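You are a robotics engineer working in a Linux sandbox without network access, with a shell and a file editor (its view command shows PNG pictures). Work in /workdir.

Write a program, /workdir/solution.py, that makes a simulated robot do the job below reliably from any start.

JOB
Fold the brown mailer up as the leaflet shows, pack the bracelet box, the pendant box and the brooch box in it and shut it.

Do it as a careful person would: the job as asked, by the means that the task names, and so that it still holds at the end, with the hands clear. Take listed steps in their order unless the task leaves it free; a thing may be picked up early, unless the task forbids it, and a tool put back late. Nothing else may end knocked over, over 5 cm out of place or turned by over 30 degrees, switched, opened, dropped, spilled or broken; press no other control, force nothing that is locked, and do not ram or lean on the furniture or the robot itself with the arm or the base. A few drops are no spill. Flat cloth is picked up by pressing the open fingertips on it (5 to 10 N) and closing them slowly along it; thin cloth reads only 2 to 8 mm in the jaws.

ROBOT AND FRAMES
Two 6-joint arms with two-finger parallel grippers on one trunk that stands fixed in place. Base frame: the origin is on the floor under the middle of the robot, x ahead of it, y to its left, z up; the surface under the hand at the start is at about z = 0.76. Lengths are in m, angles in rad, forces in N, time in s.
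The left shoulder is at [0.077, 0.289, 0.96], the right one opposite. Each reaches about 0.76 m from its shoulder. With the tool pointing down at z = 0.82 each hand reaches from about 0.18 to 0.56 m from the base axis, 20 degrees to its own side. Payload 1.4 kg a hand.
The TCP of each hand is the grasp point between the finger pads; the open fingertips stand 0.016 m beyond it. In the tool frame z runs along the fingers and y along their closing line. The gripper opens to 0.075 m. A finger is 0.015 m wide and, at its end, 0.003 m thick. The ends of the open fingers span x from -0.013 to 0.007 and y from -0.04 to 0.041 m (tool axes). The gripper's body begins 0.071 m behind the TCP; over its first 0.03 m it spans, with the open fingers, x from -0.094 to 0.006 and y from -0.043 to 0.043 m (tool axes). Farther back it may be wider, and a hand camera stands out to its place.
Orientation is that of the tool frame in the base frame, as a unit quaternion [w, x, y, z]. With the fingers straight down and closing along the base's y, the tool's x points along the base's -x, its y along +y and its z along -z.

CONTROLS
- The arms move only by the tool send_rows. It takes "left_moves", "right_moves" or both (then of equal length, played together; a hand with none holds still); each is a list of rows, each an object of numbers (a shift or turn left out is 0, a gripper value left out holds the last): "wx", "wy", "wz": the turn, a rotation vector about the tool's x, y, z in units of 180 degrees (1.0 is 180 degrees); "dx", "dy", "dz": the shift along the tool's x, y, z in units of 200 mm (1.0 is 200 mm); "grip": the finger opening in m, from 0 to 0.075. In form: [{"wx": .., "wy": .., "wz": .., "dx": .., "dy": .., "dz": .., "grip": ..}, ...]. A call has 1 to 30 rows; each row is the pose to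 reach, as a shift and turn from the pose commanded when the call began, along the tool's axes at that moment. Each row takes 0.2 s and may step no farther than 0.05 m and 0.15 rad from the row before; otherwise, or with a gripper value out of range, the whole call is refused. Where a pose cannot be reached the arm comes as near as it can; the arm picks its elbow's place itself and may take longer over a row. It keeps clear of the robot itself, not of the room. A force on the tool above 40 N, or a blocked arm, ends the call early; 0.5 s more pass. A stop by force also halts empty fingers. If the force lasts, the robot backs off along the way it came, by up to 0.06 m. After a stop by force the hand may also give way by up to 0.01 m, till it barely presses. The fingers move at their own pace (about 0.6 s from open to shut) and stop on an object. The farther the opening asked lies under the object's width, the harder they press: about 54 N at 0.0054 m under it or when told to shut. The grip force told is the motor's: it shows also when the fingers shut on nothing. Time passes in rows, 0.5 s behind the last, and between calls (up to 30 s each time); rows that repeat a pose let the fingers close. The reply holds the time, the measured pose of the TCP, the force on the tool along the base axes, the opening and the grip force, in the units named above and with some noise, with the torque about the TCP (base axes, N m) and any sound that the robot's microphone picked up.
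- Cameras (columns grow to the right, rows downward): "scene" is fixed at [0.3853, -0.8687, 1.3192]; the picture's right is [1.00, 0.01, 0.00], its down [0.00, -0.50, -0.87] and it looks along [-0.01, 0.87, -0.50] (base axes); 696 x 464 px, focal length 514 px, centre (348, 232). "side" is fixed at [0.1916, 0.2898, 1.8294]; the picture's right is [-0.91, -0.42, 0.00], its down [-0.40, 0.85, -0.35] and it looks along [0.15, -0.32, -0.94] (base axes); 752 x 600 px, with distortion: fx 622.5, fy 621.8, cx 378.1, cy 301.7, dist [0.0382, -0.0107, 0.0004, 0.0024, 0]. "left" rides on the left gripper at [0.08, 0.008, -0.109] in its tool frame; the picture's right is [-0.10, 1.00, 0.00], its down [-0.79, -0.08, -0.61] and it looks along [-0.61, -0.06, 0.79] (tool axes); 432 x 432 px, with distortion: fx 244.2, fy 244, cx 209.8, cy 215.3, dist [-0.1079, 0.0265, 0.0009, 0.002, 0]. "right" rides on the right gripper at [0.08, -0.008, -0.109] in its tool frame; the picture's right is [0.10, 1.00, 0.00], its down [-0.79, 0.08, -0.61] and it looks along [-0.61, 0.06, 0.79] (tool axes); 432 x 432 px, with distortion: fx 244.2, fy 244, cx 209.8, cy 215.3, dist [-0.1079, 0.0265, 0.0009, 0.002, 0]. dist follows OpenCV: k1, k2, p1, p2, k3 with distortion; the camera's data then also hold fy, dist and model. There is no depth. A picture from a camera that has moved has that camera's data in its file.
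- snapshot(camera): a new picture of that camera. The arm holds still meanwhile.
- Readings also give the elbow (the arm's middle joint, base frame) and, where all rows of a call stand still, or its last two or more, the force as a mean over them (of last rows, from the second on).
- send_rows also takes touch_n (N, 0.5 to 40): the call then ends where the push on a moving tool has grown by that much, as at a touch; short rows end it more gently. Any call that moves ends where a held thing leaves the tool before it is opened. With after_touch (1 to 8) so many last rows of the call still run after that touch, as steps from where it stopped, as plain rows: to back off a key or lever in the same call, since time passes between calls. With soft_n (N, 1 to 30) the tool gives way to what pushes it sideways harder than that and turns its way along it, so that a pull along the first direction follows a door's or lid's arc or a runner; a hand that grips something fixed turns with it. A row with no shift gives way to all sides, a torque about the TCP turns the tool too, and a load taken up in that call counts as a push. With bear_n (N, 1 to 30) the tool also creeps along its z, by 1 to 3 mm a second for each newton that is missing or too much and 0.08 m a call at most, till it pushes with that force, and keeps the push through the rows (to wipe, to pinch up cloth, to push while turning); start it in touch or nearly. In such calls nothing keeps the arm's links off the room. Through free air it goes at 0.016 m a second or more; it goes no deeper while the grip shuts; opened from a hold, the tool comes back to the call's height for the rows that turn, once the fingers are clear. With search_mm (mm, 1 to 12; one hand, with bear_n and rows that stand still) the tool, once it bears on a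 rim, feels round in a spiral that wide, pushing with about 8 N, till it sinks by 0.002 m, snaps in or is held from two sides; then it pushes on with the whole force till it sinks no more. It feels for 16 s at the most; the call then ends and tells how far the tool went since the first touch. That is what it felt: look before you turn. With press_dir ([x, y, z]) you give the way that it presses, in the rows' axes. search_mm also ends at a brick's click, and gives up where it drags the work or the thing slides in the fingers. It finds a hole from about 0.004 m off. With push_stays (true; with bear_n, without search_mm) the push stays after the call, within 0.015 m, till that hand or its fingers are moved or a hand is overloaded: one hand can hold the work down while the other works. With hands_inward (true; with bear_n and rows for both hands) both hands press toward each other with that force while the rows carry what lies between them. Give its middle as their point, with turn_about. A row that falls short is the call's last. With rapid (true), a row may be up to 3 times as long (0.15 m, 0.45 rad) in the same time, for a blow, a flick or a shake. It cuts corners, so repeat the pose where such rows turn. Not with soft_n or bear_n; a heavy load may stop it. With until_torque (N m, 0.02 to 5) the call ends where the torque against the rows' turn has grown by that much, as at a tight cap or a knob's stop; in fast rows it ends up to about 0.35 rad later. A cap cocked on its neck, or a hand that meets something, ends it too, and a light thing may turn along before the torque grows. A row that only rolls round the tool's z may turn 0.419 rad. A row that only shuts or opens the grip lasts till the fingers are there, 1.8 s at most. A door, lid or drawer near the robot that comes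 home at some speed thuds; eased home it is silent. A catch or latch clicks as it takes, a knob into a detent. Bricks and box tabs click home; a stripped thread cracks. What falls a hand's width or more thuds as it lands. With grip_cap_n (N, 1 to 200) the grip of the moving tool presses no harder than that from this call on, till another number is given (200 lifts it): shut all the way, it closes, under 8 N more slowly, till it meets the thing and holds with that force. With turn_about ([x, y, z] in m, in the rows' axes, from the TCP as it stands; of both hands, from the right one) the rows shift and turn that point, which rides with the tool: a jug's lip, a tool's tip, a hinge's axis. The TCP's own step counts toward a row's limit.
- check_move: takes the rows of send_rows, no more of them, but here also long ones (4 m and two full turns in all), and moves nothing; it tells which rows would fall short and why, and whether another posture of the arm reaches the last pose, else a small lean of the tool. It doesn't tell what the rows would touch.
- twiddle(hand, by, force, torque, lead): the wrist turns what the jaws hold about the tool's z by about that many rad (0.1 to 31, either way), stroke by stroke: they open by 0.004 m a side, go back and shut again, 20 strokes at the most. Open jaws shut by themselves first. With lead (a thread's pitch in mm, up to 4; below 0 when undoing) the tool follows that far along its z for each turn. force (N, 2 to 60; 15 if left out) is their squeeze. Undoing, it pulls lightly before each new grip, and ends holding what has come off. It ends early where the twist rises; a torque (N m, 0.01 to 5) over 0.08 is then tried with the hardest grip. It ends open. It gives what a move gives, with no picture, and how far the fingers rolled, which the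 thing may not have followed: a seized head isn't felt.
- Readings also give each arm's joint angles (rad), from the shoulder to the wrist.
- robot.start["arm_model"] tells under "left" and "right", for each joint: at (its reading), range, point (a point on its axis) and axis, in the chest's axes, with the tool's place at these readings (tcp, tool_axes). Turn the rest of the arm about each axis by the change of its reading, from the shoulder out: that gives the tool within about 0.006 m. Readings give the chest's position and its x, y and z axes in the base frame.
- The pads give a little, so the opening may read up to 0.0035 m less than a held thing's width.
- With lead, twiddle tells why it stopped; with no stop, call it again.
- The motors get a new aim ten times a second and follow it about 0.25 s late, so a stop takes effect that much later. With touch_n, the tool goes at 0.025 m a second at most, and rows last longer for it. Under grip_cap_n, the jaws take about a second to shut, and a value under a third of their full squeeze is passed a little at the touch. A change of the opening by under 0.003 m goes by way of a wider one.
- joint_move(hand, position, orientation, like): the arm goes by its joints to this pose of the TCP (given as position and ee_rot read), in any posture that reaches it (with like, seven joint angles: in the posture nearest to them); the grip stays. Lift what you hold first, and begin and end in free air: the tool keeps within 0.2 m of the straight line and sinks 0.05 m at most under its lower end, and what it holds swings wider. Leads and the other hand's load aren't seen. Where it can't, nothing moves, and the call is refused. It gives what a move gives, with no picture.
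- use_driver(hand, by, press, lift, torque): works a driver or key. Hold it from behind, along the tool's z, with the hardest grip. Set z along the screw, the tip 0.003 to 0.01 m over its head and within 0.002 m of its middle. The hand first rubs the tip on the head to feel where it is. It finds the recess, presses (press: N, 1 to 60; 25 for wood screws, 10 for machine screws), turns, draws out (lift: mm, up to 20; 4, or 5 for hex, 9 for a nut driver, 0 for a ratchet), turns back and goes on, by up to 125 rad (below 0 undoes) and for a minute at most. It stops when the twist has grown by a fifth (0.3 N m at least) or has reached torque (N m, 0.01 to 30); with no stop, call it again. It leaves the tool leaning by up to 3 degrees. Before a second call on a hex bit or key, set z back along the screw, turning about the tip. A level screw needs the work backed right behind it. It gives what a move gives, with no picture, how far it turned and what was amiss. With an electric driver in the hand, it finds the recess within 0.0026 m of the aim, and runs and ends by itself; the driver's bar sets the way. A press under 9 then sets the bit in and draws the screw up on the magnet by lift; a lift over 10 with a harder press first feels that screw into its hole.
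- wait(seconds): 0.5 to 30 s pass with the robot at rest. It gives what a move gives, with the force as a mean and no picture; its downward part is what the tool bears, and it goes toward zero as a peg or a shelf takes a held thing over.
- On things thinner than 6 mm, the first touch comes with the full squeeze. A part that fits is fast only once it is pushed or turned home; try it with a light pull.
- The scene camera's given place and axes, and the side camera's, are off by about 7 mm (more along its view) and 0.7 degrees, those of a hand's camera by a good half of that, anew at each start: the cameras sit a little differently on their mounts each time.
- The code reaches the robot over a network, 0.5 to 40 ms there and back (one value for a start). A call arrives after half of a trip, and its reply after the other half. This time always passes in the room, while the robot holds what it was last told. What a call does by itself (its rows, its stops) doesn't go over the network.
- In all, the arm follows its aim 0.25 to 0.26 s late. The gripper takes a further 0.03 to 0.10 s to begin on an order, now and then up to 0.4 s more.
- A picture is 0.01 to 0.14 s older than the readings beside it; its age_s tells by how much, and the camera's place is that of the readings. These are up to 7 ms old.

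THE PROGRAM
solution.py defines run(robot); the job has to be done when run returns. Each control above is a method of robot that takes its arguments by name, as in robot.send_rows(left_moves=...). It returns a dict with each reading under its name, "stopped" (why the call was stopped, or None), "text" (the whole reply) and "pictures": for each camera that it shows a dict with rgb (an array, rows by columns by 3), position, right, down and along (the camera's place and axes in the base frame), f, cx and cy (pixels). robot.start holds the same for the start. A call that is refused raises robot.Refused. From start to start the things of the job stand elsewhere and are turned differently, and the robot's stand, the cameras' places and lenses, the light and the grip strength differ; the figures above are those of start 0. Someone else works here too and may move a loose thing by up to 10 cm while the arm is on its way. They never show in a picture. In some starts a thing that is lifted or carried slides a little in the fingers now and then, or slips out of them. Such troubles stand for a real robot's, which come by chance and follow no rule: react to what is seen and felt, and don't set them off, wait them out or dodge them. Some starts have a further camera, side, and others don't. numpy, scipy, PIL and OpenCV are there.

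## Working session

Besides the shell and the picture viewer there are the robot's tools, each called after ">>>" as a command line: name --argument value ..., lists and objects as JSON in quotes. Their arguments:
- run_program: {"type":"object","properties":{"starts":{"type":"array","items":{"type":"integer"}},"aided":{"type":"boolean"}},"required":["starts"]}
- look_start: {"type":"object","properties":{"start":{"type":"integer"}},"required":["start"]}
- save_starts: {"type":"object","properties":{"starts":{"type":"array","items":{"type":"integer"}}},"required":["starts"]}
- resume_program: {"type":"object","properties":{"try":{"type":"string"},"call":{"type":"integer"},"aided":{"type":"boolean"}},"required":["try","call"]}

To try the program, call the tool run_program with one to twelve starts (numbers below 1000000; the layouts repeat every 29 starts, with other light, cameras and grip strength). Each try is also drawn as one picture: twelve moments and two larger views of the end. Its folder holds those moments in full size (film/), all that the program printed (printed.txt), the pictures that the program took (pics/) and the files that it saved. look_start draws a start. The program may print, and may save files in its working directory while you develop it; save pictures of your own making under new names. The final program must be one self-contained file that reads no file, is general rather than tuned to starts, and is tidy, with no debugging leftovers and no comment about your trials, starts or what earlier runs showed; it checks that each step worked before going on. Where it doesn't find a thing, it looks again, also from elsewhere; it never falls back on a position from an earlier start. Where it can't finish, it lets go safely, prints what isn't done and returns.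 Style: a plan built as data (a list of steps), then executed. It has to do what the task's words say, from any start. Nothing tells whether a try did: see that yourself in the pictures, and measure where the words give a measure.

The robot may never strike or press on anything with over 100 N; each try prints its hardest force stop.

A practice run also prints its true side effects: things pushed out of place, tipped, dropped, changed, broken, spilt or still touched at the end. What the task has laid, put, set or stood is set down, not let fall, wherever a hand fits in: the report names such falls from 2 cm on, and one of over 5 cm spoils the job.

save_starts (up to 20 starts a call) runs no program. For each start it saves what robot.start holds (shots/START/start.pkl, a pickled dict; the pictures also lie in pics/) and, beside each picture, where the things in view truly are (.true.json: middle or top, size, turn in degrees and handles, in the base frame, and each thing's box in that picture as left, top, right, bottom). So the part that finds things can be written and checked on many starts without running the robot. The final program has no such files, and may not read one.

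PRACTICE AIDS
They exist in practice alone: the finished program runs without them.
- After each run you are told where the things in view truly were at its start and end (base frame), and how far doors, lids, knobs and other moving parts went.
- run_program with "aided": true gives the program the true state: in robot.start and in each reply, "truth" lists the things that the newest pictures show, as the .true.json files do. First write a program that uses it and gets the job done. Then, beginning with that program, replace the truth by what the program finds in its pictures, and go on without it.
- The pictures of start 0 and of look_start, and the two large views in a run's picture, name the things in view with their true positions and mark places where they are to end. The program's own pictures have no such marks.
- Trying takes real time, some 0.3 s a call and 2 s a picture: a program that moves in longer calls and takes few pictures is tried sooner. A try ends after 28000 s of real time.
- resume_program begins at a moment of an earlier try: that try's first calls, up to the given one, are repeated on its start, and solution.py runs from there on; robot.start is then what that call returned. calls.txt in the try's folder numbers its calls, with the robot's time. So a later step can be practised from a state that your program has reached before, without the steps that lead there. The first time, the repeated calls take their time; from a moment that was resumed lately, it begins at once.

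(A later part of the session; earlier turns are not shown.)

```bash
cd /workdir && wc -l src/*.py dev/*.py && cat src/a_geom.py src/b_card.py
```

```text
   199 src/a_geom.py
    86 src/b_card.py
   305 src/c_vision.py
   332 src/d_motion.py
    90 src/e_look.py
   205 src/f_strokes.py
   138 src/g_job.py
    34 dev/calfit.py
    36 dev/calfit2.py
    45 dev/common.py
    50 dev/dry.py
    33 dev/exp1.py
    27 dev/feas.py
    35 dev/fitcol.py
    60 dev/flat0.py
    21 dev/flow1.py
    92 dev/harness.py
    71 dev/kin.py
    14 dev/maps.py
    13 dev/maps2.py
    16 dev/mkcal.py
     6 dev/q.py
   167 dev/rig0.py
    15 dev/show.py
  1355 dev/sol.py
    16 dev/t_cal.py
    24 dev/t_col.py
    12 dev/t_find.py
    30 dev/tips.py
     6 dev/tr.py
    38 dev/try.py
  3571 total
"""Folds the brown mailer, packs the three jewellery boxes in it and shuts it.

Lengths are in mm, forces in N, joint angles in rad and all other angles in degrees.
The mailer's frame has its origin under the middle of its floor, X towards the lid and Y to the left.
"""
from dataclasses import dataclass, field, replace

import cv2
import numpy as np
from scipy.optimize import least_squares
from scipy.spatial.transform import Rotation

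TABLE = 760.0
SIGN = {"left": 1, "right": -1}
OTHER = {"left": "right", "right": "left"}
EX, EY, EZ = np.eye(3)


class Failed(Exception):
    """A step could not be done."""


# ---------------------------------------------------------------- geometry

def rot(vector):
    vector = np.array(vector, float)
    return Rotation.from_rotvec(vector.reshape(-1, 3)).as_matrix().reshape(vector.shape + (3,))


def turn(axis, degrees):
    return rot(np.radians(degrees)[..., None] * axis)


def rotvec(R):
    return Rotation.from_matrix(R.reshape(-1, 3, 3)).as_rotvec().reshape(R.shape[:-1])


def spin(R, vector):
    return np.einsum("...ab,...b->...a", R[..., :3, :3], vector)


def pose(R=np.eye(3), p=(0, 0, 0)):
    T = np.zeros(np.broadcast_shapes(np.shape(R)[:-2], np.shape(p)[:-1]) + (4, 4))
    T[..., :3, :3], T[..., :3, 3], T[..., 3, 3] = R, p, 1
    return T


def inv(T):
    R = np.swapaxes(T[..., :3, :3], -1, -2)
    return pose(R, -spin(R, T[..., :3, 3]))


def put(T, points):
    return spin(T, points) + T[..., :3, 3]


def about(axis, point, degrees):
    R = turn(axis, degrees)
    return pose(R, point - spin(R, point))


def between(first, last, share):
    """Tool axes part of the way from the first to the last."""
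    return first @ rot(rotvec(np.swapaxes(first, -1, -2) @ last) * np.asarray(share)[..., None])


def nudge(six):
    return pose(rot(six[..., :3]), six[..., 3:6])


def placed(x, y, heading):
    return pose(turn(EZ, heading), np.stack(np.broadcast_arrays(x, y, TABLE), -1))


def norm(vectors):
    return np.linalg.norm(vectors, axis=-1)


def unit(vectors):
    return vectors / np.maximum(norm(vectors), 1e-9)[..., None]


def box_distance(points, low, high):
    beyond = np.maximum(np.subtract(low, points), np.subtract(points, high))
    return norm(np.maximum(beyond, 0)) + np.minimum(beyond.max(-1), 0)


# ---------------------------------------------------------------- the arms

JOINT_POINTS = np.array([[0, 0, 0], [20, 0, 0], [20, 0, 264], [265, 0, 324], [339, 0, 324], [339, 0, 324.0]])
JOINT_AXES = np.array([EZ, EY, EY, EY, EZ, EX])
JOINT_LOW = np.array([-2.58, -1.535, -1.0, -1.535, -1.535, -2.059])
JOINT_HIGH = np.array([2.58, 2.059, 1.483, 1.535, 1.535, 2.059])
JOINT_STIFFNESS = np.array([250, 330, 330, 14, 15, 12.0])  # N m / rad
TCP_AT_ZERO = pose([[0, 0, 1], [0, 1, 0], [-1, 0, 0]], (505.3, 0, 280))
LINK_MASSES = [(1, 1.47, (20, 0, 130)), (2, 0.98, (140, 0, 318)), (3, 0.47, (320, 0, 378)),
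               (4, 0.40, (375, 0, 328)), (5, 0.70, (420, 0, 324))]
DOWN = np.diag([-1.0, 1, -1])
TIP = np.array([3, 0, 16.0])
WIDE = 75.0

# How a real arm differs from its readings: joint offsets, camera mount, arm mount, sag under load.
TRIM_MEAN = np.r_[0, .012, 0, 0, 0, 0, [0] * 6, 0, -.024, 0, 0, 0, -3, 0, .0008, .0005, .008, .015, 0]
TRIM_SPREAD = np.r_[.01, .012, .01, .05, .03, .05, [.005] * 3, [4] * 3, .004, .01, 0, 15, 5, 4,
                    0, .0003, .0003, .004, .002, 0]

# Balls (x, y, z, radius) that cover one shut finger, the rest of the hand and the arm's links.
FINGER_BALLS = np.array([(3, 1, 13, 3), (2, 1.5, 1, 3.5), (-5, 1.5, 0, 3.5), (2, 2, -14, 4), (-13, 2, -15, 4),
                         (0, 4, -30, 6), (-19, 4, -31, 6), (-2, 7, -45, 8), (-26, 6, -46, 8),
                         (-4, 10, -62, 10), (-36, 9, -62, 10), (-4, 10, -80, 11)])
HAND_BALLS = np.array([(x, y, -84, 13) for x in (-7, -44, -81) for y in (-30, 0, 30)]
                      + [(-44, 0, z, 34) for z in (-122, -165)]
                      + [(86, 0, -120, 18), (52, 0, -126, 9), (18, 0, -126, 10)], float)
LINK_BALLS = [(3, (339, 0, 390), 38), (3, (300, 0, 355), 38), (3, (265, 0, 324), 40),
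              (2, (205, 0, 324), 30), (2, (150, 0, 324), 30), (2, (95, 0, 324), 32), (2, (25, 0, 280), 50)]
BALL_RADII = np.r_[np.repeat(FINGER_BALLS[:, 3], 2), HAND_BALLS[:, 3], [b[2] for b in LINK_BALLS]]
FINGER_ENDS, FINGERS = 10, 2 * len(FINGER_BALLS)


class Arm:
    """One arm: its kinematics, its calibration and what it was last told."""

    def __init__(self, side):
        self.side = side
        self.base = np.array([60, 300 * SIGN[side], 960.0])
        self.trim = TRIM_MEAN.copy()
        self.camera = self.aim = self.pose = self.force = None
        self.gap = WIDE

    def links(self, q):
        steps = about(JOINT_AXES, JOINT_POINTS, np.degrees(q))
        frames = [pose(p=self.base)]
        for j in range(6):
            frames.append(frames[-1] @ steps[..., j, :, :])
        return np.stack(frames[1:], -3)

    def fk(self, q):
        return self.links(q)[..., 5, :, :] @ TCP_AT_ZERO

    def ik(self, T):
        """Joint angles for a TCP pose; beyond the arm's length the elbow comes out past its limit."""
        x, y, z = (T[..., :3, i] for i in range(3))
        wrist = T[..., :3, 3] - 166.3 * z - 44 * x - self.base
        swing = np.arctan2(wrist[..., 1], wrist[..., 0])
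        c, s = np.cos(swing), np.sin(swing)
        bend = np.arcsin(np.clip(c * z[..., 1] - s * z[..., 0], -1, 1))
        pitch = np.arctan2(-c * z[..., 0] - s * z[..., 1], -z[..., 2]) + np.pi / 2
        out = np.hypot(wrist[..., 0], wrist[..., 1]) - 20 - 74 * np.cos(pitch)
        up = wrist[..., 2] + 74 * np.sin(pitch)
        a, b, d = 264, np.hypot(245, 60), np.hypot(out, up)
        shoulder = np.arctan2(out, up) - np.arccos(np.clip((a * a + d * d - b * b) / (2 * a * d), -1, 1))
        elbow = np.arctan2(245, -60) - np.arccos(np.clip((a * a + b * b - d * d) / (2 * a * b), -1, 1))
        elbow = elbow - 0.1 * np.clip(d - (a + b - 2), 0, 5)
        before = rot(swing[..., None] * EZ) @ rot(pitch[..., None] * EY) @ rot(bend[..., None] * EZ)
        across = spin(np.swapaxes(before, -1, -2), y)
        roll = np.arctan2(across[..., 2], across[..., 1])
        return np.stack([swing, shoulder, elbow, pitch - shoulder - elbow, bend, roll], -1)

    @staticmethod
    def torques(frames, point, force):
        lever = point[..., None, :] - put(frames, JOINT_POINTS)
        return (np.cross(spin(frames, JOINT_AXES), lever) * np.asarray(force)[..., None, :]).sum(-1) / 1000

    def weight(self, frames):
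        return sum(self.torques(frames, put(frames[..., k, :, :], centre), -9.81 * mass * EZ) * (np.arange(6) <= k)
                   for k, mass, centre in LINK_MASSES)

    def mount(self, trim):
        return pose(p=self.base) @ nudge(trim[12:18]) @ pose(p=-self.base)

    def true(self, q, trim=None):
        """Where the unloaded TCP really is at these motor angles."""
        trim = self.trim if trim is None else trim
        return self.mount(trim) @ self.fk(q + trim[:6] + trim[18:] * self.weight(self.links(q)))

    def eye(self, q, trim=None):
        trim = self.trim if trim is None else trim
        return self.true(q, trim) @ self.camera @ nudge(trim[6:12])

    def motor(self, T, force=(0, 0, 0)):
        """Motor angles that bring the real TCP to T while the fingertips push with that force."""
        q = self.ik(inv(self.mount(self.trim)) @ T)
        frames = self.links(q)
        load = self.torques(frames, put(T, TIP), force)
        return q - self.trim[:6] - self.trim[18:] * (self.weight(frames) - load) + load / JOINT_STIFFNESS

    def balls(self, T, gap):
        both = np.tile([1, -1], len(FINGER_BALLS))
        local = np.zeros(np.shape(gap) + (FINGERS + len(HAND_BALLS), 3))
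        local[...] = np.r_[np.repeat(FINGER_BALLS[:, :3], 2, 0), HAND_BALLS[:, :3]]
        local[..., :FINGERS, 1] = (local[..., :FINGERS, 1] + np.asarray(gap)[..., None] / 2) * both
        frames = self.links(self.ik(T))[..., [b[0] for b in LINK_BALLS], :, :]
        return np.concatenate([put(T[..., None, :, :], local), put(frames, [b[1] for b in LINK_BALLS])], -2)


def joint_room(q):
    return np.minimum(q - JOINT_LOW, JOINT_HIGH - q).min(-1)


# ---------------------------------------------------------------- the mailer

CARD = 2.8


@dataclass
class Panel:
    """A flat piece of the blank; `out` points away from its crease, which lies `crease` from the origin."""
    parent: str
    out: np.ndarray
    crease: float
    outline: np.ndarray

    def __post_init__(self):
        corners = np.array(self.outline, float)
        if cv2.contourArea(corners.astype("f"), oriented=True) < 0:
            corners = corners[::-1]
        self.outline = np.c_[corners, np.full(len(corners), CARD / 2)]
        self.normals = unit(np.cross(np.roll(self.outline, -1, 0) - self.outline, EZ))
        self.offsets = (self.normals * self.outline).sum(1)
        self.axis = np.cross(self.out, EZ)
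        self.pivot = self.out * self.crease + EZ * CARD / 2
        self.length = (self.outline @ self.out).max() - self.crease

    def fold(self, degrees):
        return about(self.axis, self.pivot, degrees)

    def point(self, radius, along):
        """A point of the flat blank, `radius` from the crease and at the coordinate `along` beside it."""
        return self.pivot + self.out * np.asarray(radius, float)[..., None] + np.abs(self.axis) * along

    def outside(self, points):
        return (points @ self.normals.T - self.offsets).max(-1)


def cut_panels():
    def both_sides(half):
        return half + [(x, -y) for x, y in half[::-1]]

    def both_ends(half):
        return half + [(-x, y) for x, y in half[::-1]]

    panels = {
        "floor": Panel(None, EX, 0, both_sides([(-66.5, 108.3), (66.5, 108.3)])),
        "front wall": Panel("floor", -EX, 66.5, both_sides([(-137.3, 105), (-66.5, 105)])),
        "back wall": Panel("floor", EX, 66.5, both_sides([(66.5, 105), (137.2, 105)])),
        "lid": Panel("back wall", EX, 137.2, both_sides([(137.2, 96.5), (267, 96.5)])),
        "tuck flap": Panel("lid", EX, 267, both_sides([(267, 92), (311, 92), (321, 89), (328, 82), (331, 72)])),
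    }
    ear = np.array([(69, 105), (135.8, 105), (133.5, 141), (120, 166.5), (70, 166.5)])
    wing = [(140, 96.5), (146, 116), (158, 133), (175, 147), (196, 158.5), (239, 158.5), (260, 96.5)]
    for side, s in SIGN.items():
        for name, parent, crease, outline in (
                ("front ear", "front wall", 105, ear * (-1, 1)),
                ("back ear", "back wall", 105, ear),
                ("outer wall", "floor", 108.3, both_ends([(67.7, 108.3), (67.7, 179.3)])),
                ("wall top", f"{side} outer wall", 179.3, both_ends([(64, 179.3), (64, 186.1)])),
                ("inner wall", f"{side} wall top", 186.1, both_ends([(64, 186.1), (60.7, 254.5)])),
                ("lid wing", "lid", 96.5, wing)):
            panels[f"{side} {name}"] = Panel(parent, EY * s, crease, np.multiply(outline, (1, s)))
    return panels


PANELS = cut_panels()


def panel_frames(angles):
    """For each panel, the pose that takes points of the flat blank to the folded mailer."""
    frames = {None: np.eye(4)}
    for name, panel in PANELS.items():
        frames[name] = frames[panel.parent] @ panel.fold(angles.get(name, 0.0))
    return frames


def card_distance(points, angles, skip=()):
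    """Distance from points (..., moments, balls, 3) to the card; an angle may differ from moment to moment."""
    nearest = np.inf
    frames = panel_frames(angles)
    for name, panel in PANELS.items():
        if name not in skip:
            back = inv(frames[name])
            local = points @ np.swapaxes(back[..., :3, :3], -1, -2) + back[..., None, :3, 3]
            nearest = np.minimum(nearest, np.hypot(np.maximum(panel.outside(local), 0), local[..., 2] - CARD / 2))
    return nearest - CARD / 2
```

```bash
cd /workdir && cat src/d_motion.py
```

```text
# ---------------------------------------------------------------- moving without bumping into things

ROW_TIME = 0.2
NOWHERE = np.array([3000.0, 0, 0])
ROBOT_BODY = [((-150, -470, 800), (165, 470, 858)), ((-40, -40, 850), (40, 40, 1600)),
              ((10, 250, 850), (125, 350, 1000)), ((10, -350, 850), (125, -250, 1000))]
BOX_SIZES = {"bracelet box": (150, 42, 19), "pendant box": (80, 54, 19), "brooch box": (54, 54, 19)}


def tight(room, least, plenty):
    """0 where there is plenty of room, 1 where there is just enough, and more below that."""
    return np.maximum((plenty - room) / (plenty - least), 0) ** 2


def pointing(roll, lean, towards):
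    """Tool axes: fingers down, rolled, and with the wrist leaning towards that compass direction."""
    return turn(spin(turn(EZ, towards), EY), lean) @ turn(EZ, roll) @ DOWN


def tip_at(R, point, tip=TIP):
    return pose(R, point - spin(R, tip))


@dataclass
class Stroke:
    """The ways in which a hand could make one movement; poses and forces are in the mailer's frame."""
    side: str
    poses: np.ndarray  # ways x moments x 4 x 4
    cost: np.ndarray
    gaps: np.ndarray = 0.0
    forces: np.ndarray = 0.0
    angles: dict = field(default_factory=dict)
    touches: tuple = ()
    shifts: np.ndarray = field(default_factory=pose)  # where the mailer has got to at each moment

    def __post_init__(self):
        moments = self.poses.shape[-3]
        self.shifts = np.broadcast_to(self.shifts, (moments, 4, 4))
        self.gaps = np.broadcast_to(self.gaps, moments).astype(float)
        self.forces = np.broadcast_to(self.forces, (moments, 3)).astype(float)

    def way(self, index):
        return replace(self, poses=self.poses[index], cost=self.cost[index])


class Rig:
    """The two arms and what is known about the things around them."""

    def __init__(self, robot):
        self.robot = robot
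        self.reply = robot.start
        self.arms = {side: Arm(side) for side in SIGN}
        self.random = np.random.default_rng(0)
        self.place = NOWHERE
        self.angles = {name: 0.0 for name in PANELS if name != "floor"}
        self.boxes = {}
        self.carried = {}
        for side in SIGN:
            self.take_readings_as_aim(side)

    @property
    def frame(self):
        return placed(*self.place)

    def read_pose(self, side):
        w, x, y, z = self.reply[f"{side}_ee_rot"]
        return pose(Rotation.from_quat([x, y, z, w]).as_matrix(), np.multiply(self.reply[f"{side}_position"], 1000))

    def read_joints(self, side):
        return self.arms[side].ik(self.read_pose(side))

    def read_force(self, side):
        """The push of that hand on its work, in the mailer's axes."""
        return -spin(inv(self.frame), self.reply.get(f"{side}_mean force", self.reply[f"{side}_force"]))

    def read_gap(self, side):
        return self.reply[f"{side}_opening"] * 1000

    def hand(self, side):
        """Where that hand is, in the mailer's frame."""
        return inv(self.frame) @ self.arms[side].true(self.read_joints(side))

    def take_readings_as_aim(self, side):
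        arm = self.arms[side]
        arm.aim, arm.force = self.read_pose(side), np.zeros(3)
        arm.pose = arm.true(self.read_joints(side))

    def wait(self, seconds):
        self.reply = self.robot.wait(seconds=seconds)

    def play(self, tracks, rest=0, **options):
        """Sends rows of motor angles and finger gaps for one or both arms, splitting rows that are too long."""
        pieces, rows = 1, {}
        for side, (q, gaps) in tracks.items():
            arm = self.arms[side]
            q = np.r_[[arm.ik(arm.aim)], np.clip(q, JOINT_LOW + .004, JOINT_HIGH - .004)]
            steps = inv(arm.fk(q[:-1])) @ arm.fk(q[1:])
            pieces = np.maximum(pieces, np.maximum(norm(steps[:, :3, 3]) / 48, norm(rotvec(steps[:, :3, :3])) / .144))
            rows[side] = np.c_[q, np.r_[arm.gap, gaps]]
        ends = np.r_[0, np.cumsum(np.ceil(pieces))]
        order = np.arange(1, ends[-1] + rest + 1)
        while len(order):
            part, moves = np.array_split(order, -(-len(order) // 30))[0], {}
            for side in tracks:
                arm = self.arms[side]
                *q, gaps = (np.interp(part, ends, column) for column in rows[side].T)
                aims = arm.fk(np.transpose(q))
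                steps = inv(arm.aim) @ aims
                table = np.c_[rotvec(steps[:, :3, :3]) / np.pi, steps[:, :3, 3] / 200, np.clip(gaps / 1000, 0, .075)]
                moves[f"{side}_moves"] = [dict(zip(("wx", "wy", "wz", "dx", "dy", "dz", "grip"), row))
                                          for row in table.tolist()]
                arm.aim, arm.gap = aims[-1], gaps[-1]
            order = order[self.send(list(tracks), len(part), **moves, **options):]

    def send(self, sides, count, **arguments):
        """Gives the number of rows that are done; card that brushes past the fingers is no reason to give up."""
        try:
            self.reply = self.robot.send_rows(**arguments)
            stop, short = self.reply["stopped"], any("out of reach" in key for key in self.reply)
        except self.robot.Refused as refusal:
            stop, short = str(refusal), True
        if short:
            for side in sides:
                self.settle(side)
        if stop: self.note(f"STOP {stop[:70]} {self.reply['left_force']} {self.reply['right_force']}")
        if stop and "left the tool" in stop and not (short or self.carried):
            for side in sides:
                self.arms[side].aim = self.read_pose(side)
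            return max(int(stop.split()[3]) - 1, 0)
        if stop or short:
            for side in SIGN:
                self.take_readings_as_aim(side)
            raise Failed(f"an arm was stopped: {stop or 'out of reach'}")
        return count

    def settle(self, side):
        """Makes the arm's aim the place where it is, after a move was cut short."""
        try:
            self.reply = self.robot.joint_move(hand=side, position=list(self.reply[f"{side}_position"]),
                                               orientation=list(self.reply[f"{side}_ee_rot"]))
        except self.robot.Refused:
            pass
        self.take_readings_as_aim(side)

    def glide(self, goals, speed=60, rest=0, **options):
        """Moves hands in step through (poses, gaps, forces) given in the mailer's frame."""
        keys, spans = {}, 1e-3
        for side, (poses, gaps, forces) in goals.items():
            arm = self.arms[side]
            poses = np.concatenate([[arm.pose], self.frame @ np.reshape(poses, (-1, 4, 4))])
            gaps = np.r_[arm.gap, np.broadcast_to(arm.gap if gaps is None else gaps, len(poses) - 1)]
            forces = np.r_[[arm.force], np.broadcast_to(spin(self.frame, forces), (len(poses) - 1, 3))]
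            aims = arm.fk(arm.motor(poses, forces))
            steps = inv(aims[:-1]) @ aims[1:]
            spans = np.maximum(spans, np.max([norm(steps[:, :3, 3]) / speed, norm(rotvec(steps[:, :3, :3])) / .55,
                                              np.abs(np.diff(gaps)) / 60], 0))
            keys[side] = poses, gaps, forces
        times = np.r_[0, np.cumsum(spans)]
        at = np.interp(np.linspace(0, times[-1], int(times[-1] / ROW_TIME) + 2)[1:], times, np.arange(len(times)))
        i = np.minimum(at.astype(int), len(spans) - 1)
        share = (at - i)[:, None]
        tracks = {}
        for side, (poses, gaps, forces) in keys.items():
            arm = self.arms[side]
            steps = inv(poses[i]) @ poses[i + 1]
            dense = poses[i] @ pose(rot(rotvec(steps[:, :3, :3]) * share), steps[:, :3, 3] * share)
            tracks[side] = (arm.motor(dense, forces[i] + (forces[i + 1] - forces[i]) * share),
                            np.interp(at, np.arange(len(gaps)), gaps))
            arm.pose, arm.force = poses[-1], forces[-1]
        self.play(tracks, rest, **options)

    def move(self, side, poses, gaps=None, forces=(0, 0, 0), **options):
        self.glide({side: (poses, gaps, forces)}, **options)

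    def follow(self, stroke, part, **options):
        self.move(stroke.side, stroke.poses[part], stroke.gaps[part], stroke.forces[part], **options)

    def grip(self, side, gap, **options):
        arm = self.arms[side]
        self.play({side: (arm.ik(arm.aim)[None], np.array([gap], float))}, rest=3, **options)

    def crowding(self, side, poses, gaps, angles=None, touches=(), shifts=np.eye(4), spare=0):
        """How cramped a hand is at each of its poses (base frame), and the balls that cover its arm there."""
        balls = self.arms[side].balls(poses, gaps)
        local = put(inv(self.frame @ shifts)[..., None, :, :], balls)
        angles = {**self.angles, **(angles or {})}
        loose = np.concatenate([card_distance(local[..., :FINGERS, :], angles, touches),
                                card_distance(local[..., FINGERS:, :], angles)], -1)
        for name, where in self.boxes.items():
            if name not in touches:
                half = np.divide(BOX_SIZES[name], 2)
                loose = np.minimum(loose, box_distance(put(inv(where), balls), -half, half))
        low = local[..., 2] - BALL_RADII
        if "table" in touches:
            low = low[..., FINGER_ENDS:]
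        return (self.near_body(balls) + tight(low.min(-1), 3, 8 + spare)
                + tight((loose - BALL_RADII).min(-1), 2, 8 + spare)), balls

    @staticmethod
    def near_body(balls):
        return tight((np.min([box_distance(balls, *box) for box in ROBOT_BODY], 0) - BALL_RADII).min(-1), 14, 26)

    @staticmethod
    def elbowing(balls, others):
        balls, others = np.float32(balls - (400, 0, TABLE)), np.float32(others - (400, 0, TABLE))
        square = ((balls ** 2).sum(-1)[..., :, None] + (others ** 2).sum(-1)[..., None, :]
                  - 2 * balls @ np.swapaxes(others, -1, -2))
        apart = np.sqrt(np.maximum(square, 0)) - np.float32(BALL_RADII[:, None] + BALL_RADII)
        return tight(apart.min((-1, -2)), 18, 35)

    def rate(self, stroke, keep=60):
        """The best ways of a stroke: their numbers, how cramped they are and the balls that they sweep."""
        moments = stroke.poses.shape[1]
        some = np.unique(np.linspace(0, moments - 1, min(moments, 14)).round().astype(int))
        poses = self.frame @ stroke.poses[:, some]
        arm = self.arms[stroke.side]
        q = arm.motor(poses, spin(self.frame, stroke.forces[some]))
        strain = tight(joint_room(q).min(1), .02, .14)
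        ways = np.argsort(stroke.cost + strain)[:8 * keep]
        angles = {name: a[some] if np.size(a) == moments > 1 else a for name, a in stroke.angles.items()}
        crowding, balls = self.crowding(stroke.side, poses[ways], stroke.gaps[some], angles, stroke.touches, stroke.shifts[some])
        aimed = arm.balls(arm.fk(q[ways, ::2]), stroke.gaps[some][::2])
        cramp = strain[ways] + crowding.max(1) + self.near_body(aimed).max(1)
        balls = np.concatenate([balls, aimed], 1)
        best = np.argsort(stroke.cost[ways] + cramp)[:keep]
        return ways[best], cramp[best], balls[best]

    def choose(self, first, *others, limit=4.0):
        """Picks a way for a stroke of one hand and for the strokes that the other hand makes meanwhile."""
        ways, cramp, balls = self.rate(first)
        total, picks = first.cost[ways] + cramp, []
        for stroke in others:
            its_ways, its_cramp, its_balls = self.rate(stroke, 30)
            pair = its_cramp + np.array([self.elbowing(its_balls[:, :, None], b).max((1, 2)) for b in balls])
            best = (pair + stroke.cost[its_ways]).argmin(1)
            pair = pair[np.arange(len(ways)), best]
            total, cramp = total + pair + stroke.cost[its_ways[best]], np.maximum(cramp, pair)
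            picks.append(its_ways[best])
        best = total.argmin()
        self.cramp = cramp[best], total[best]
        if cramp[best] > limit:
            raise Failed("there is no room for the hands")
        return [first.way(ways[best])] + [stroke.way(pick[best]) for stroke, pick in zip(others, picks)]

    def travel(self, side, goal, gap, rest=0):
        """Takes a hand through free air to a pose in the mailer's frame, round whatever is in the way."""
        arm, other = self.arms[side], self.arms[OTHER[side]]
        goal = self.frame @ goal
        low, high = JOINT_LOW + .01, JOINT_HIGH - .01
        start, end = arm.ik(arm.aim), np.clip(arm.motor(goal), low, high)
        others = other.balls(other.pose, other.gap)

        def route(bows, share):
            waves = np.sin(np.pi * share[:, None] * np.arange(1, 5))
            return np.clip(start + (end - start) * share[:, None] + waves @ bows, low, high)

        def opening(share):
            return np.interp(share, (.25, .75), (arm.gap, gap))

        share = np.linspace(0, 1, 26)
        bows, spread = np.zeros((4, 6)), np.array([.25, .25, .25, .3, .3, .2]) / np.arange(1, 5)[:, None]
        for attempt in range(24):
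            tries = bows + self.random.normal(size=(24, 4, 6)) * spread * np.linspace(0, 1, 24)[:, None, None] ** 2
            q = route(tries if attempt else tries[:1], share)
            poses = arm.true(q)
            cramp, balls = self.crowding(side, poses, opening(share), spare=16)
            cramp += self.elbowing(balls, others) + self.load_crowding(side, poses) + tight(joint_room(q), 0, .05)
            cramp = np.sqrt(cramp)
            excused = np.maximum(cramp[:, :1] - 6 * share, cramp[:, -1:] - 6 * share[::-1])
            worst = np.maximum(cramp - np.maximum(excused, 0), 0)
            best = (worst.max(1) + worst.mean(1) + .2 * norm(np.diff(q, axis=1)).sum(1)).argmin()
            bows = tries[best]
            if worst[best].max() < .15 + .03 * attempt:
                break
        if worst[best].max() > 1:
            raise Failed(f"there is no free way for the {side} hand")
        share = np.linspace(0, 1, 200)
        q = route(bows, share)
        steps = inv(arm.fk(q[:-1])) @ arm.fk(q[1:])
        spans = np.max([norm(steps[:, :3, 3]) / 220, norm(rotvec(steps[:, :3, :3])) / .68,
                        np.abs(np.diff(q, axis=0)).max(1) / .9], 0)
        times = np.r_[0, np.cumsum(spans + 1e-3)]
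        share = np.interp(np.linspace(0, times[-1], int(times[-1] / ROW_TIME) + 2)[1:], times, share)
        arm.pose, arm.force = goal, np.zeros(3)
        self.play({side: (route(bows, share), opening(share))}, rest)

    def load_crowding(self, side, poses):
        """How near a carried box comes to the card, the table and the robot."""
        if side not in self.carried:
            return 0
        name, held = self.carried[side]
        corners = choices((-.5, -.25, 0, .25, .5), (-.5, .5), (-.5,)).T * BOX_SIZES[name]
        points = put((poses @ held)[..., None, :, :], corners)
        room = np.min([card_distance(put(inv(self.frame), points), self.angles), points[..., 2] - TABLE - 20,
                       box_distance(points, *ROBOT_BODY[0])], 0)
        return tight(room.min(-1), 8, 30)

    def begin(self, stroke):
        self.travel(stroke.side, stroke.poses[0], stroke.gaps[0])

    def feel_down(self, side, target, depth=7):
        """Lowers the fingertips until they bear on something; gives how far above the target that was, or None."""
        self.move(side, pose(p=6 * EZ) @ target, rest=2)
        idle = np.clip(self.read_force(side)[2], -1, 1)
        for height in np.arange(0, -depth, -1.5):
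            self.move(side, pose(p=height * EZ) @ target, rest=2)
            if idle - self.read_force(side)[2] > 2.2:
                return self.hand(side)[2, 3] - target[2, 3]
        return None

    def press(self, hold, force):
        """Sets the fingertips on the card and presses it to the table."""
        side, target = hold.side, hold.poses[0]
        self.travel(side, target @ pose(p=-35 * EZ), hold.gaps[0])
        height = self.feel_down(side, target, 14)
        if height is None:
            raise Failed(f"the {side} hand does not feel the card")
        hold.poses = pose(p=height * EZ) @ hold.poses
        hold.forces[0] = -.6 * force * EZ
        for _ in range(4):
            self.follow(hold, 0, rest=3)
            missing = -force * EZ - self.read_force(side)
            if abs(missing[2]) < 2 and norm(missing[:2]) < 1.5:
                break
            hold.forces[0] += np.clip(.8 * missing, -8, 8)

    def let_go(self, *holds):
        self.glide({hold.side: (hold.poses[-1], None, (0, 0, 0)) for hold in holds}, rest=1)
        self.glide({hold.side: ([pose(p=6 * EZ) @ hold.poses[-1], hold.poses[-1] @ pose(p=-35 * EZ)], None, (0, 0, 0))
                    for hold in holds})
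```

```bash
cd /workdir && cat src/f_strokes.py
```

```text
# ---------------------------------------------------------------- movements that fold card

HOLD = 23  # N with which one hand pins the card to the table
YIELD = 0.8  # N mm of moment that bend one mm of crease


def compass(vector):
    return np.degrees(np.arctan2(vector[1], vector[0]))


def swung(strokes, angles):
    """All the angles that the card goes through in these strokes."""
    return {name: np.concatenate([np.resize(stroke.angles.get(name, angles[name]), len(stroke.gaps)) for stroke in strokes])
            for stroke in strokes for name in stroke.angles}


def holding(side, spots, swings=(), on=("floor",)):
    """Shut fingertips standing on the card, clear of all that swings about meanwhile."""
    spot, roll, lean, towards = choices(range(len(spots)), range(-135, 181, 45), (0, 15, 28, 40, 50, 58), range(0, 360, 20))
    wanted = (lean > 0) | (towards == 0)
    spot, roll, lean, towards = spot[wanted].astype(int), roll[wanted], lean[wanted], towards[wanted]
    points = np.c_[np.array(spots)[spot], CARD + 2.5 * np.sin(np.radians(lean))]
    return Stroke(side, tip_at(pointing(roll, lean, towards), points)[:, None], (lean / 70) ** 2 + .1 * spot,
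                  forces=-HOLD * EZ, angles=dict(swings), touches=(*on, "table"))


def dragging(side, shifts):
    """Shut fingertips stand on the card and take it along."""
    stand = holding(side, [(x, y * SIGN[side]) for y in (170, 135) for x in (0, -35, 35)], on=("floor", f"{side} outer wall"))
    return Stroke(side, shifts @ stand.poses, stand.cost, forces=-10 * EZ, touches=stand.touches, shifts=shifts)


def facing(name, flip, tilt, slant=0.0, yaw=0.0):
    """Tool axes with the fingers closing across a flat panel's edge and the wrist tilted outwards."""
    panel = PANELS[name]
    return (turn(EZ, yaw) @ turn(panel.axis, -np.asarray(tilt)) @ turn(panel.out, slant)
            @ turn(EZ, compass(panel.axis) + flip) @ DOWN)


def on_face(name, swings, radii, along, proud=CARD / 2):
    """Points on a panel's outer face while the card swings."""
    return put(panel_frames(swings)[name], PANELS[name].point(radii, along) - np.multiply.outer(proud, EZ))


def riding(name, swings, radii, along, flip, yaw):
    """Poses of a hand whose fingers lie along both faces of a panel while the card swings."""
    return panel_frames(swings)[name] @ tip_at(facing(name, flip, 90, yaw=yaw), PANELS[name].point(radii, along))


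def prying(side, name, along, swings, radii, pushes):
    """The pad of one open finger catches a flat panel's cut edge, lifts it and goes on along its outer face."""
    panel, gap = PANELS[name], 50
    edge = panel.point(panel.length + np.array([6, 6, -1, -1]), along) + np.outer([35, 0, 0, 0], EZ) - CARD / 2 * EZ
    points = on_face(name, swings, radii, along)
    flip, slant, tilt = choices((0, 180), range(-30, 31, 10), (28, 23))[..., None]
    axes = facing(name, flip, np.minimum(6 + 1.4 * np.r_[0, 0, 0, 0, np.maximum.accumulate(points[:, 2])], tilt), slant)
    corner = np.c_[-6.5 * np.sign(axes[:, 0, 2, 0].round(3)), np.sign(axes[:, 0, :, 1] @ panel.out) * gap / 2, 0 * flip + TIP[2]]
    forces = -np.outer(np.r_[0, 0, 2.5, pushes[0] + 1, pushes], panel.out)
    forces[1:4, 2] = -1.5, -2, -2
    return Stroke(side, tip_at(axes, np.r_[edge, points], corner[:, None]), ((28 - tilt) / 15 + (slant / 20) ** 2)[:, 0],
                  gap, forces, {name: np.r_[0, 0, 0, 0, angles] for name, angles in swings.items()}, (name, "table"))


def front_raising(side):
    """Pries the front wall up and folds it far enough over to spring back upright."""
    wall = np.array([3, 6, 10, 15, 22, 30, 38, 50, 65, 80, 100, 122, 146])
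    return prying(side, "front wall", 40 * SIGN[side], {"front wall": wall}, np.interp(wall, (38, 72), (70, 55)),
                  np.interp(wall, (35, 65, 140), (7, 4, 2.5)))


def wing_creasing(side):
    """Pries a lid wing up far enough for its edge to stay well off the table."""
    name, wing = f"{side} lid wing", np.array([3, 7, 12, 17, 26, 36, 46, 57])
    return prying(side, name, 210, {name: wing}, 61, np.interp(wing, (17, 57), (5.5, 2.5)))


def back_raising(side, angles):
    """Grips a creased wing and by it folds the back wall over and the lid back."""
    name, wing = f"{side} lid wing", angles[f"{side} lid wing"]
    wall, lid, wing, radii, gaps, pushes = np.array([
        (0, 0, wing, 90, 40, 0), (0, 0, wing, 56, 30, 0), (0, 0, wing, 31, 12, 0),
        (12, 7, wing, 31, 0, 1.2), (35, 7, 20, 31, 0, 1.2), (60, 7, 15, 31, 0, 1.2), (85, 3, 15, 31, 0, 2),
        (100, -10, 10, 31, 0, 4), (120, -28, 5, 31, 0, 4.5), (135, -42, 0, 31, 0, 4.5), (146, -54, 0, 31, 0, 4.5),
        (130, -42, 0, 31, 0, 2), (115, -28, -6, 31, 0, 0), (90, 0, -14, 31, 0, 0),
        (92, -15, 0, 31, 0, 0), (92, -15, 0, 31, 36, 0), (92, -15, 4, 75, 36, 0)]).T
    swings = {"back wall": wall, "lid": lid, name: wing}
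    flip, first, last = choices((0, 180), range(-40, 41, 10), range(-60, 1, 10))[..., None]
    yaw = SIGN[side] * (first + (last - first) * np.minimum(np.maximum.accumulate(wall) / 85, 1))
    forces = spin(panel_frames(swings)["back wall"], EZ) * pushes[:, None]
    return Stroke(side, riding(name, swings, radii, 212, flip, yaw), (np.abs(first - last) / 30 + ((last + 25) / 50) ** 2)[:, 0],
                  gaps, forces, swings, (name, "lid", "table"))


def side_swings(side, outer, over):
    return {f"{side} outer wall": outer, f"{side} wall top": over / 2, f"{side} inner wall": over / 2}


def side_raising(side):
    """Pries a side flap up, stands its outer wall against the ears and bends the inner wall over them."""
    outer, over = np.array([(1, 1), (2, 4), (4, 7), (7, 11), (12, 18), (20, 22), (35, 22), (55, 20), (72, 18), (88, 18),
                            (88, 45), (88, 75), (88, 105)], float).T
    return prying(side, f"{side} inner wall", -6, side_swings(side, outer, over), np.interp(outer + over, (38, 72), (67.5, 52)),
                  np.interp(outer + over, (11, 45, 110, 180), (6, 2.5, 1.5, 0)))


def side_rolling(side, angles):
    """One finger rolls the inner wall down while the other backs the outer wall, until they pinch both."""
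    s, name = SIGN[side], f"{side} inner wall"
    outer, over = angles[f"{side} outer wall"], angles[f"{side} wall top"] + angles[name]
    outer = np.r_[outer - 8, np.linspace(outer - 8, 90, 4), [90] * 8]
    over = np.r_[[over] * 4, np.linspace(over + 10, 180, 9)]
    swings = side_swings(side, outer, over)
    points = on_face(name, swings, 45, 0, CARD / 2 + 1.5)
    points[0] += 15 * s * EY + 15 * EZ
    gaps = np.clip(108.2 + np.interp(over, (110, 150), (9, 0)) - s * points[:, 1], 9, WIDE)
    gaps[:gaps.argmax()] = gaps.max()
    flip, slant, tilt = choices((0, 180), range(-30, 31, 5), (0, 10))[..., None]
    axes = facing(name, flip, tilt * np.interp(over, (110, 165), (1, 0)), slant)
    finger = np.zeros(axes.shape[:-1]) + 14.5 * EZ
    finger[..., 1] = -s * np.sign(axes[..., 1, 1]) * (gaps / 2 + 1.5)
    cost = (slant / 30) ** 2 + (10 - tilt) / 50
    return Stroke(side, tip_at(axes, points, finger), cost[:, 0], gaps, 0, swings,
                  (*swings, f"{side} front ear", f"{side} back ear"))


def sweeping(side, name, angles, radius, along, span, leans, directions, touches, entry):
    """Shut fingertips push on a panel's outer face and swing it through a span of angles."""
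    panel = PANELS[name]
    base = panel_frames(angles)[panel.parent]
    roll, lean, towards = choices(range(-150, 181, 30), leans, directions)
    swing = np.r_[span[0], np.linspace(*span, 13)]
    fold = base @ panel.fold(swing)
    points = put(fold, panel.point(radius, along) - 3 * EZ)
    points[:, 2] = np.maximum(points[:, 2], 4)
    points[0] += entry
    forces = spin(fold, EZ) * YIELD * np.ptp(panel.outline @ panel.axis) / radius * np.r_[0, 0, [1] * 12][:, None]
    R = pointing(roll, lean, towards)
    blunt = np.maximum(-R[:, :, 0] @ fold[-1, :3, 2], 0)
    cost = ((lean - leans[0]) / 30) ** 2 + ((towards - directions[0]) / 70) ** 2 + blunt ** 2
    return Stroke(side, tip_at(R[:, None], points), cost, 0, forces, {name: swing}, (*touches, "table"))


def ear_folding(side, end, angles):
    s, name = SIGN[side], f"{side} {end} ear"
    return sweeping(side, name, angles, 46, 108 if end == "back" else -108, (angles[name] - 18, 150), (25, 12, 35, 45),
                    np.array([90, 70, 110, 130, 150, 50]) * s, (name,), (0, 35 * s, 35))


def wall_holding(side, swings=()):
    """The fingers come down over the finished side wall and grip it."""
    flip, yaw, along = choices((0, 180), range(-50, 51, 10), (-25, -40, -5))[..., None]
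    name = f"{side} outer wall"
    poses = pose(p=-3.4 * SIGN[side] * EY) @ riding(name, {name: 90}, 40, along[..., None], flip, yaw) @ pose(p=np.outer((-60, 0), EZ))
    return Stroke(side, poses, ((yaw / 50) ** 2 + np.abs(along + 25) / 100)[:, 0], 34,
                  touches=(*side_swings(side, 0, 0), f"{side} front ear", f"{side} back ear"))


def flap_folding(side, angles):
    """Grips the tuck flap by a corner, twists it far over and then draws the lid upright by it."""
    name, lid, flap = "tuck flap", angles["lid"], angles["tuck flap"]
    flap = np.r_[flap, flap, np.linspace(flap, 125, 7), 100, 75, 72, 72, 72, 72]
    swings = {"lid": np.r_[[lid] * 11, 30, 3, 3, 3], name: flap}
    flip, yaw = choices((0, 180), range(0, 81, 10))[..., None]
    poses = riding(name, {**angles, **swings}, 32, (45 + yaw[..., None] / 4) * SIGN[side], flip, yaw * SIGN[side])
    poses[:, [0, -1]] = poses[:, [0, -1]] @ pose(p=-50 * EZ)
    return Stroke(side, poses, ((yaw[:, 0] - 45) / 60) ** 2, np.r_[45, 45, [0] * 11, 35, 35], 0, swings, (name,))


def wing_rolling(side, angles):
    """One finger swings a lid wing round while the other stays behind the lid, until they pinch both."""
    name, panel = f"{side} lid wing", PANELS[f"{side} lid wing"]
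    wing = np.r_[angles[name] - 20, np.linspace(angles[name] - 20, 168, 13)]
    swings = {"lid": angles["lid"] + np.interp(wing, (0, 20, 90), (0, 14, 0)), name: wing}
    points = put(panel.fold(wing), panel.point(44, 203) - 3 * EZ)
    points[0] += 40 * panel.out
    gaps = np.maximum(points[:, 2] - 1.5 + np.interp(wing, (100, 140), (10, 0)), 0)
    flip, yaw = choices((0, 180), range(-60, 11, 5))[..., None]
    axes = facing(name, flip, 90, yaw=yaw * SIGN[side] + 0 * wing)
    finger = np.zeros(axes.shape[:-1]) + (3, 0, 14.5)
    finger[..., 1] = np.sign(axes[..., 2, 1]) * (gaps / 2 + 1.5)
    poses = panel_frames({**angles, **swings})["lid"] @ tip_at(axes, points, finger)
    return Stroke(side, poses, (yaw[:, 0] / 50) ** 2, gaps, 0, swings, (name, "lid"))


def lid_shutting(side, angles):
    """One finger curls the tuck flap under while the other lowers the lid, until the flap is behind the front wall."""
    start, flap = angles["lid"], angles["tuck flap"]
    lid = np.r_[[start] * 4, np.linspace(start, 68, 7)]
    flap = np.r_[flap - 15, np.linspace(flap - 15, 113, 4), [113] * 6]
    swings = {"lid": lid, "tuck flap": flap}
    flip, slant, first, last = choices((0, 180), range(-40, 41, 10), (0, -10, -20), (30, 20, 40))[..., None]
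    tilts = start + first + (last - start - first) * (lid - start) / (68 - start)
    axes = facing("front wall", flip, tilts, slant)
    frames = panel_frames({**angles, **swings})["lid"]
    points = on_face("tuck flap", {**angles, **swings}, 38, 20 * SIGN[side], 3)
    depth = put(inv(frames), points)[:, 2] - 1.5 + np.interp(flap, (100, 113), (10, 0))
    points[0] += 25 * EZ
    gaps = depth / np.cos(np.radians(lid - tilts[0]))
    gaps[:gaps.argmax()] = gaps.max()
    finger = np.zeros(axes.shape[:-1]) + 14.5 * EZ
    finger[..., 1] = -np.sign(axes[..., 0, 1]) * (gaps / 2 + 1.5)
    cost = (slant / 35) ** 2 + ((first + 20) / 40) ** 2 + ((last - 30) / 25) ** 2
    return Stroke(side, tip_at(axes, points, finger), cost[:, 0], gaps, 0, swings, tuple(swings))
```

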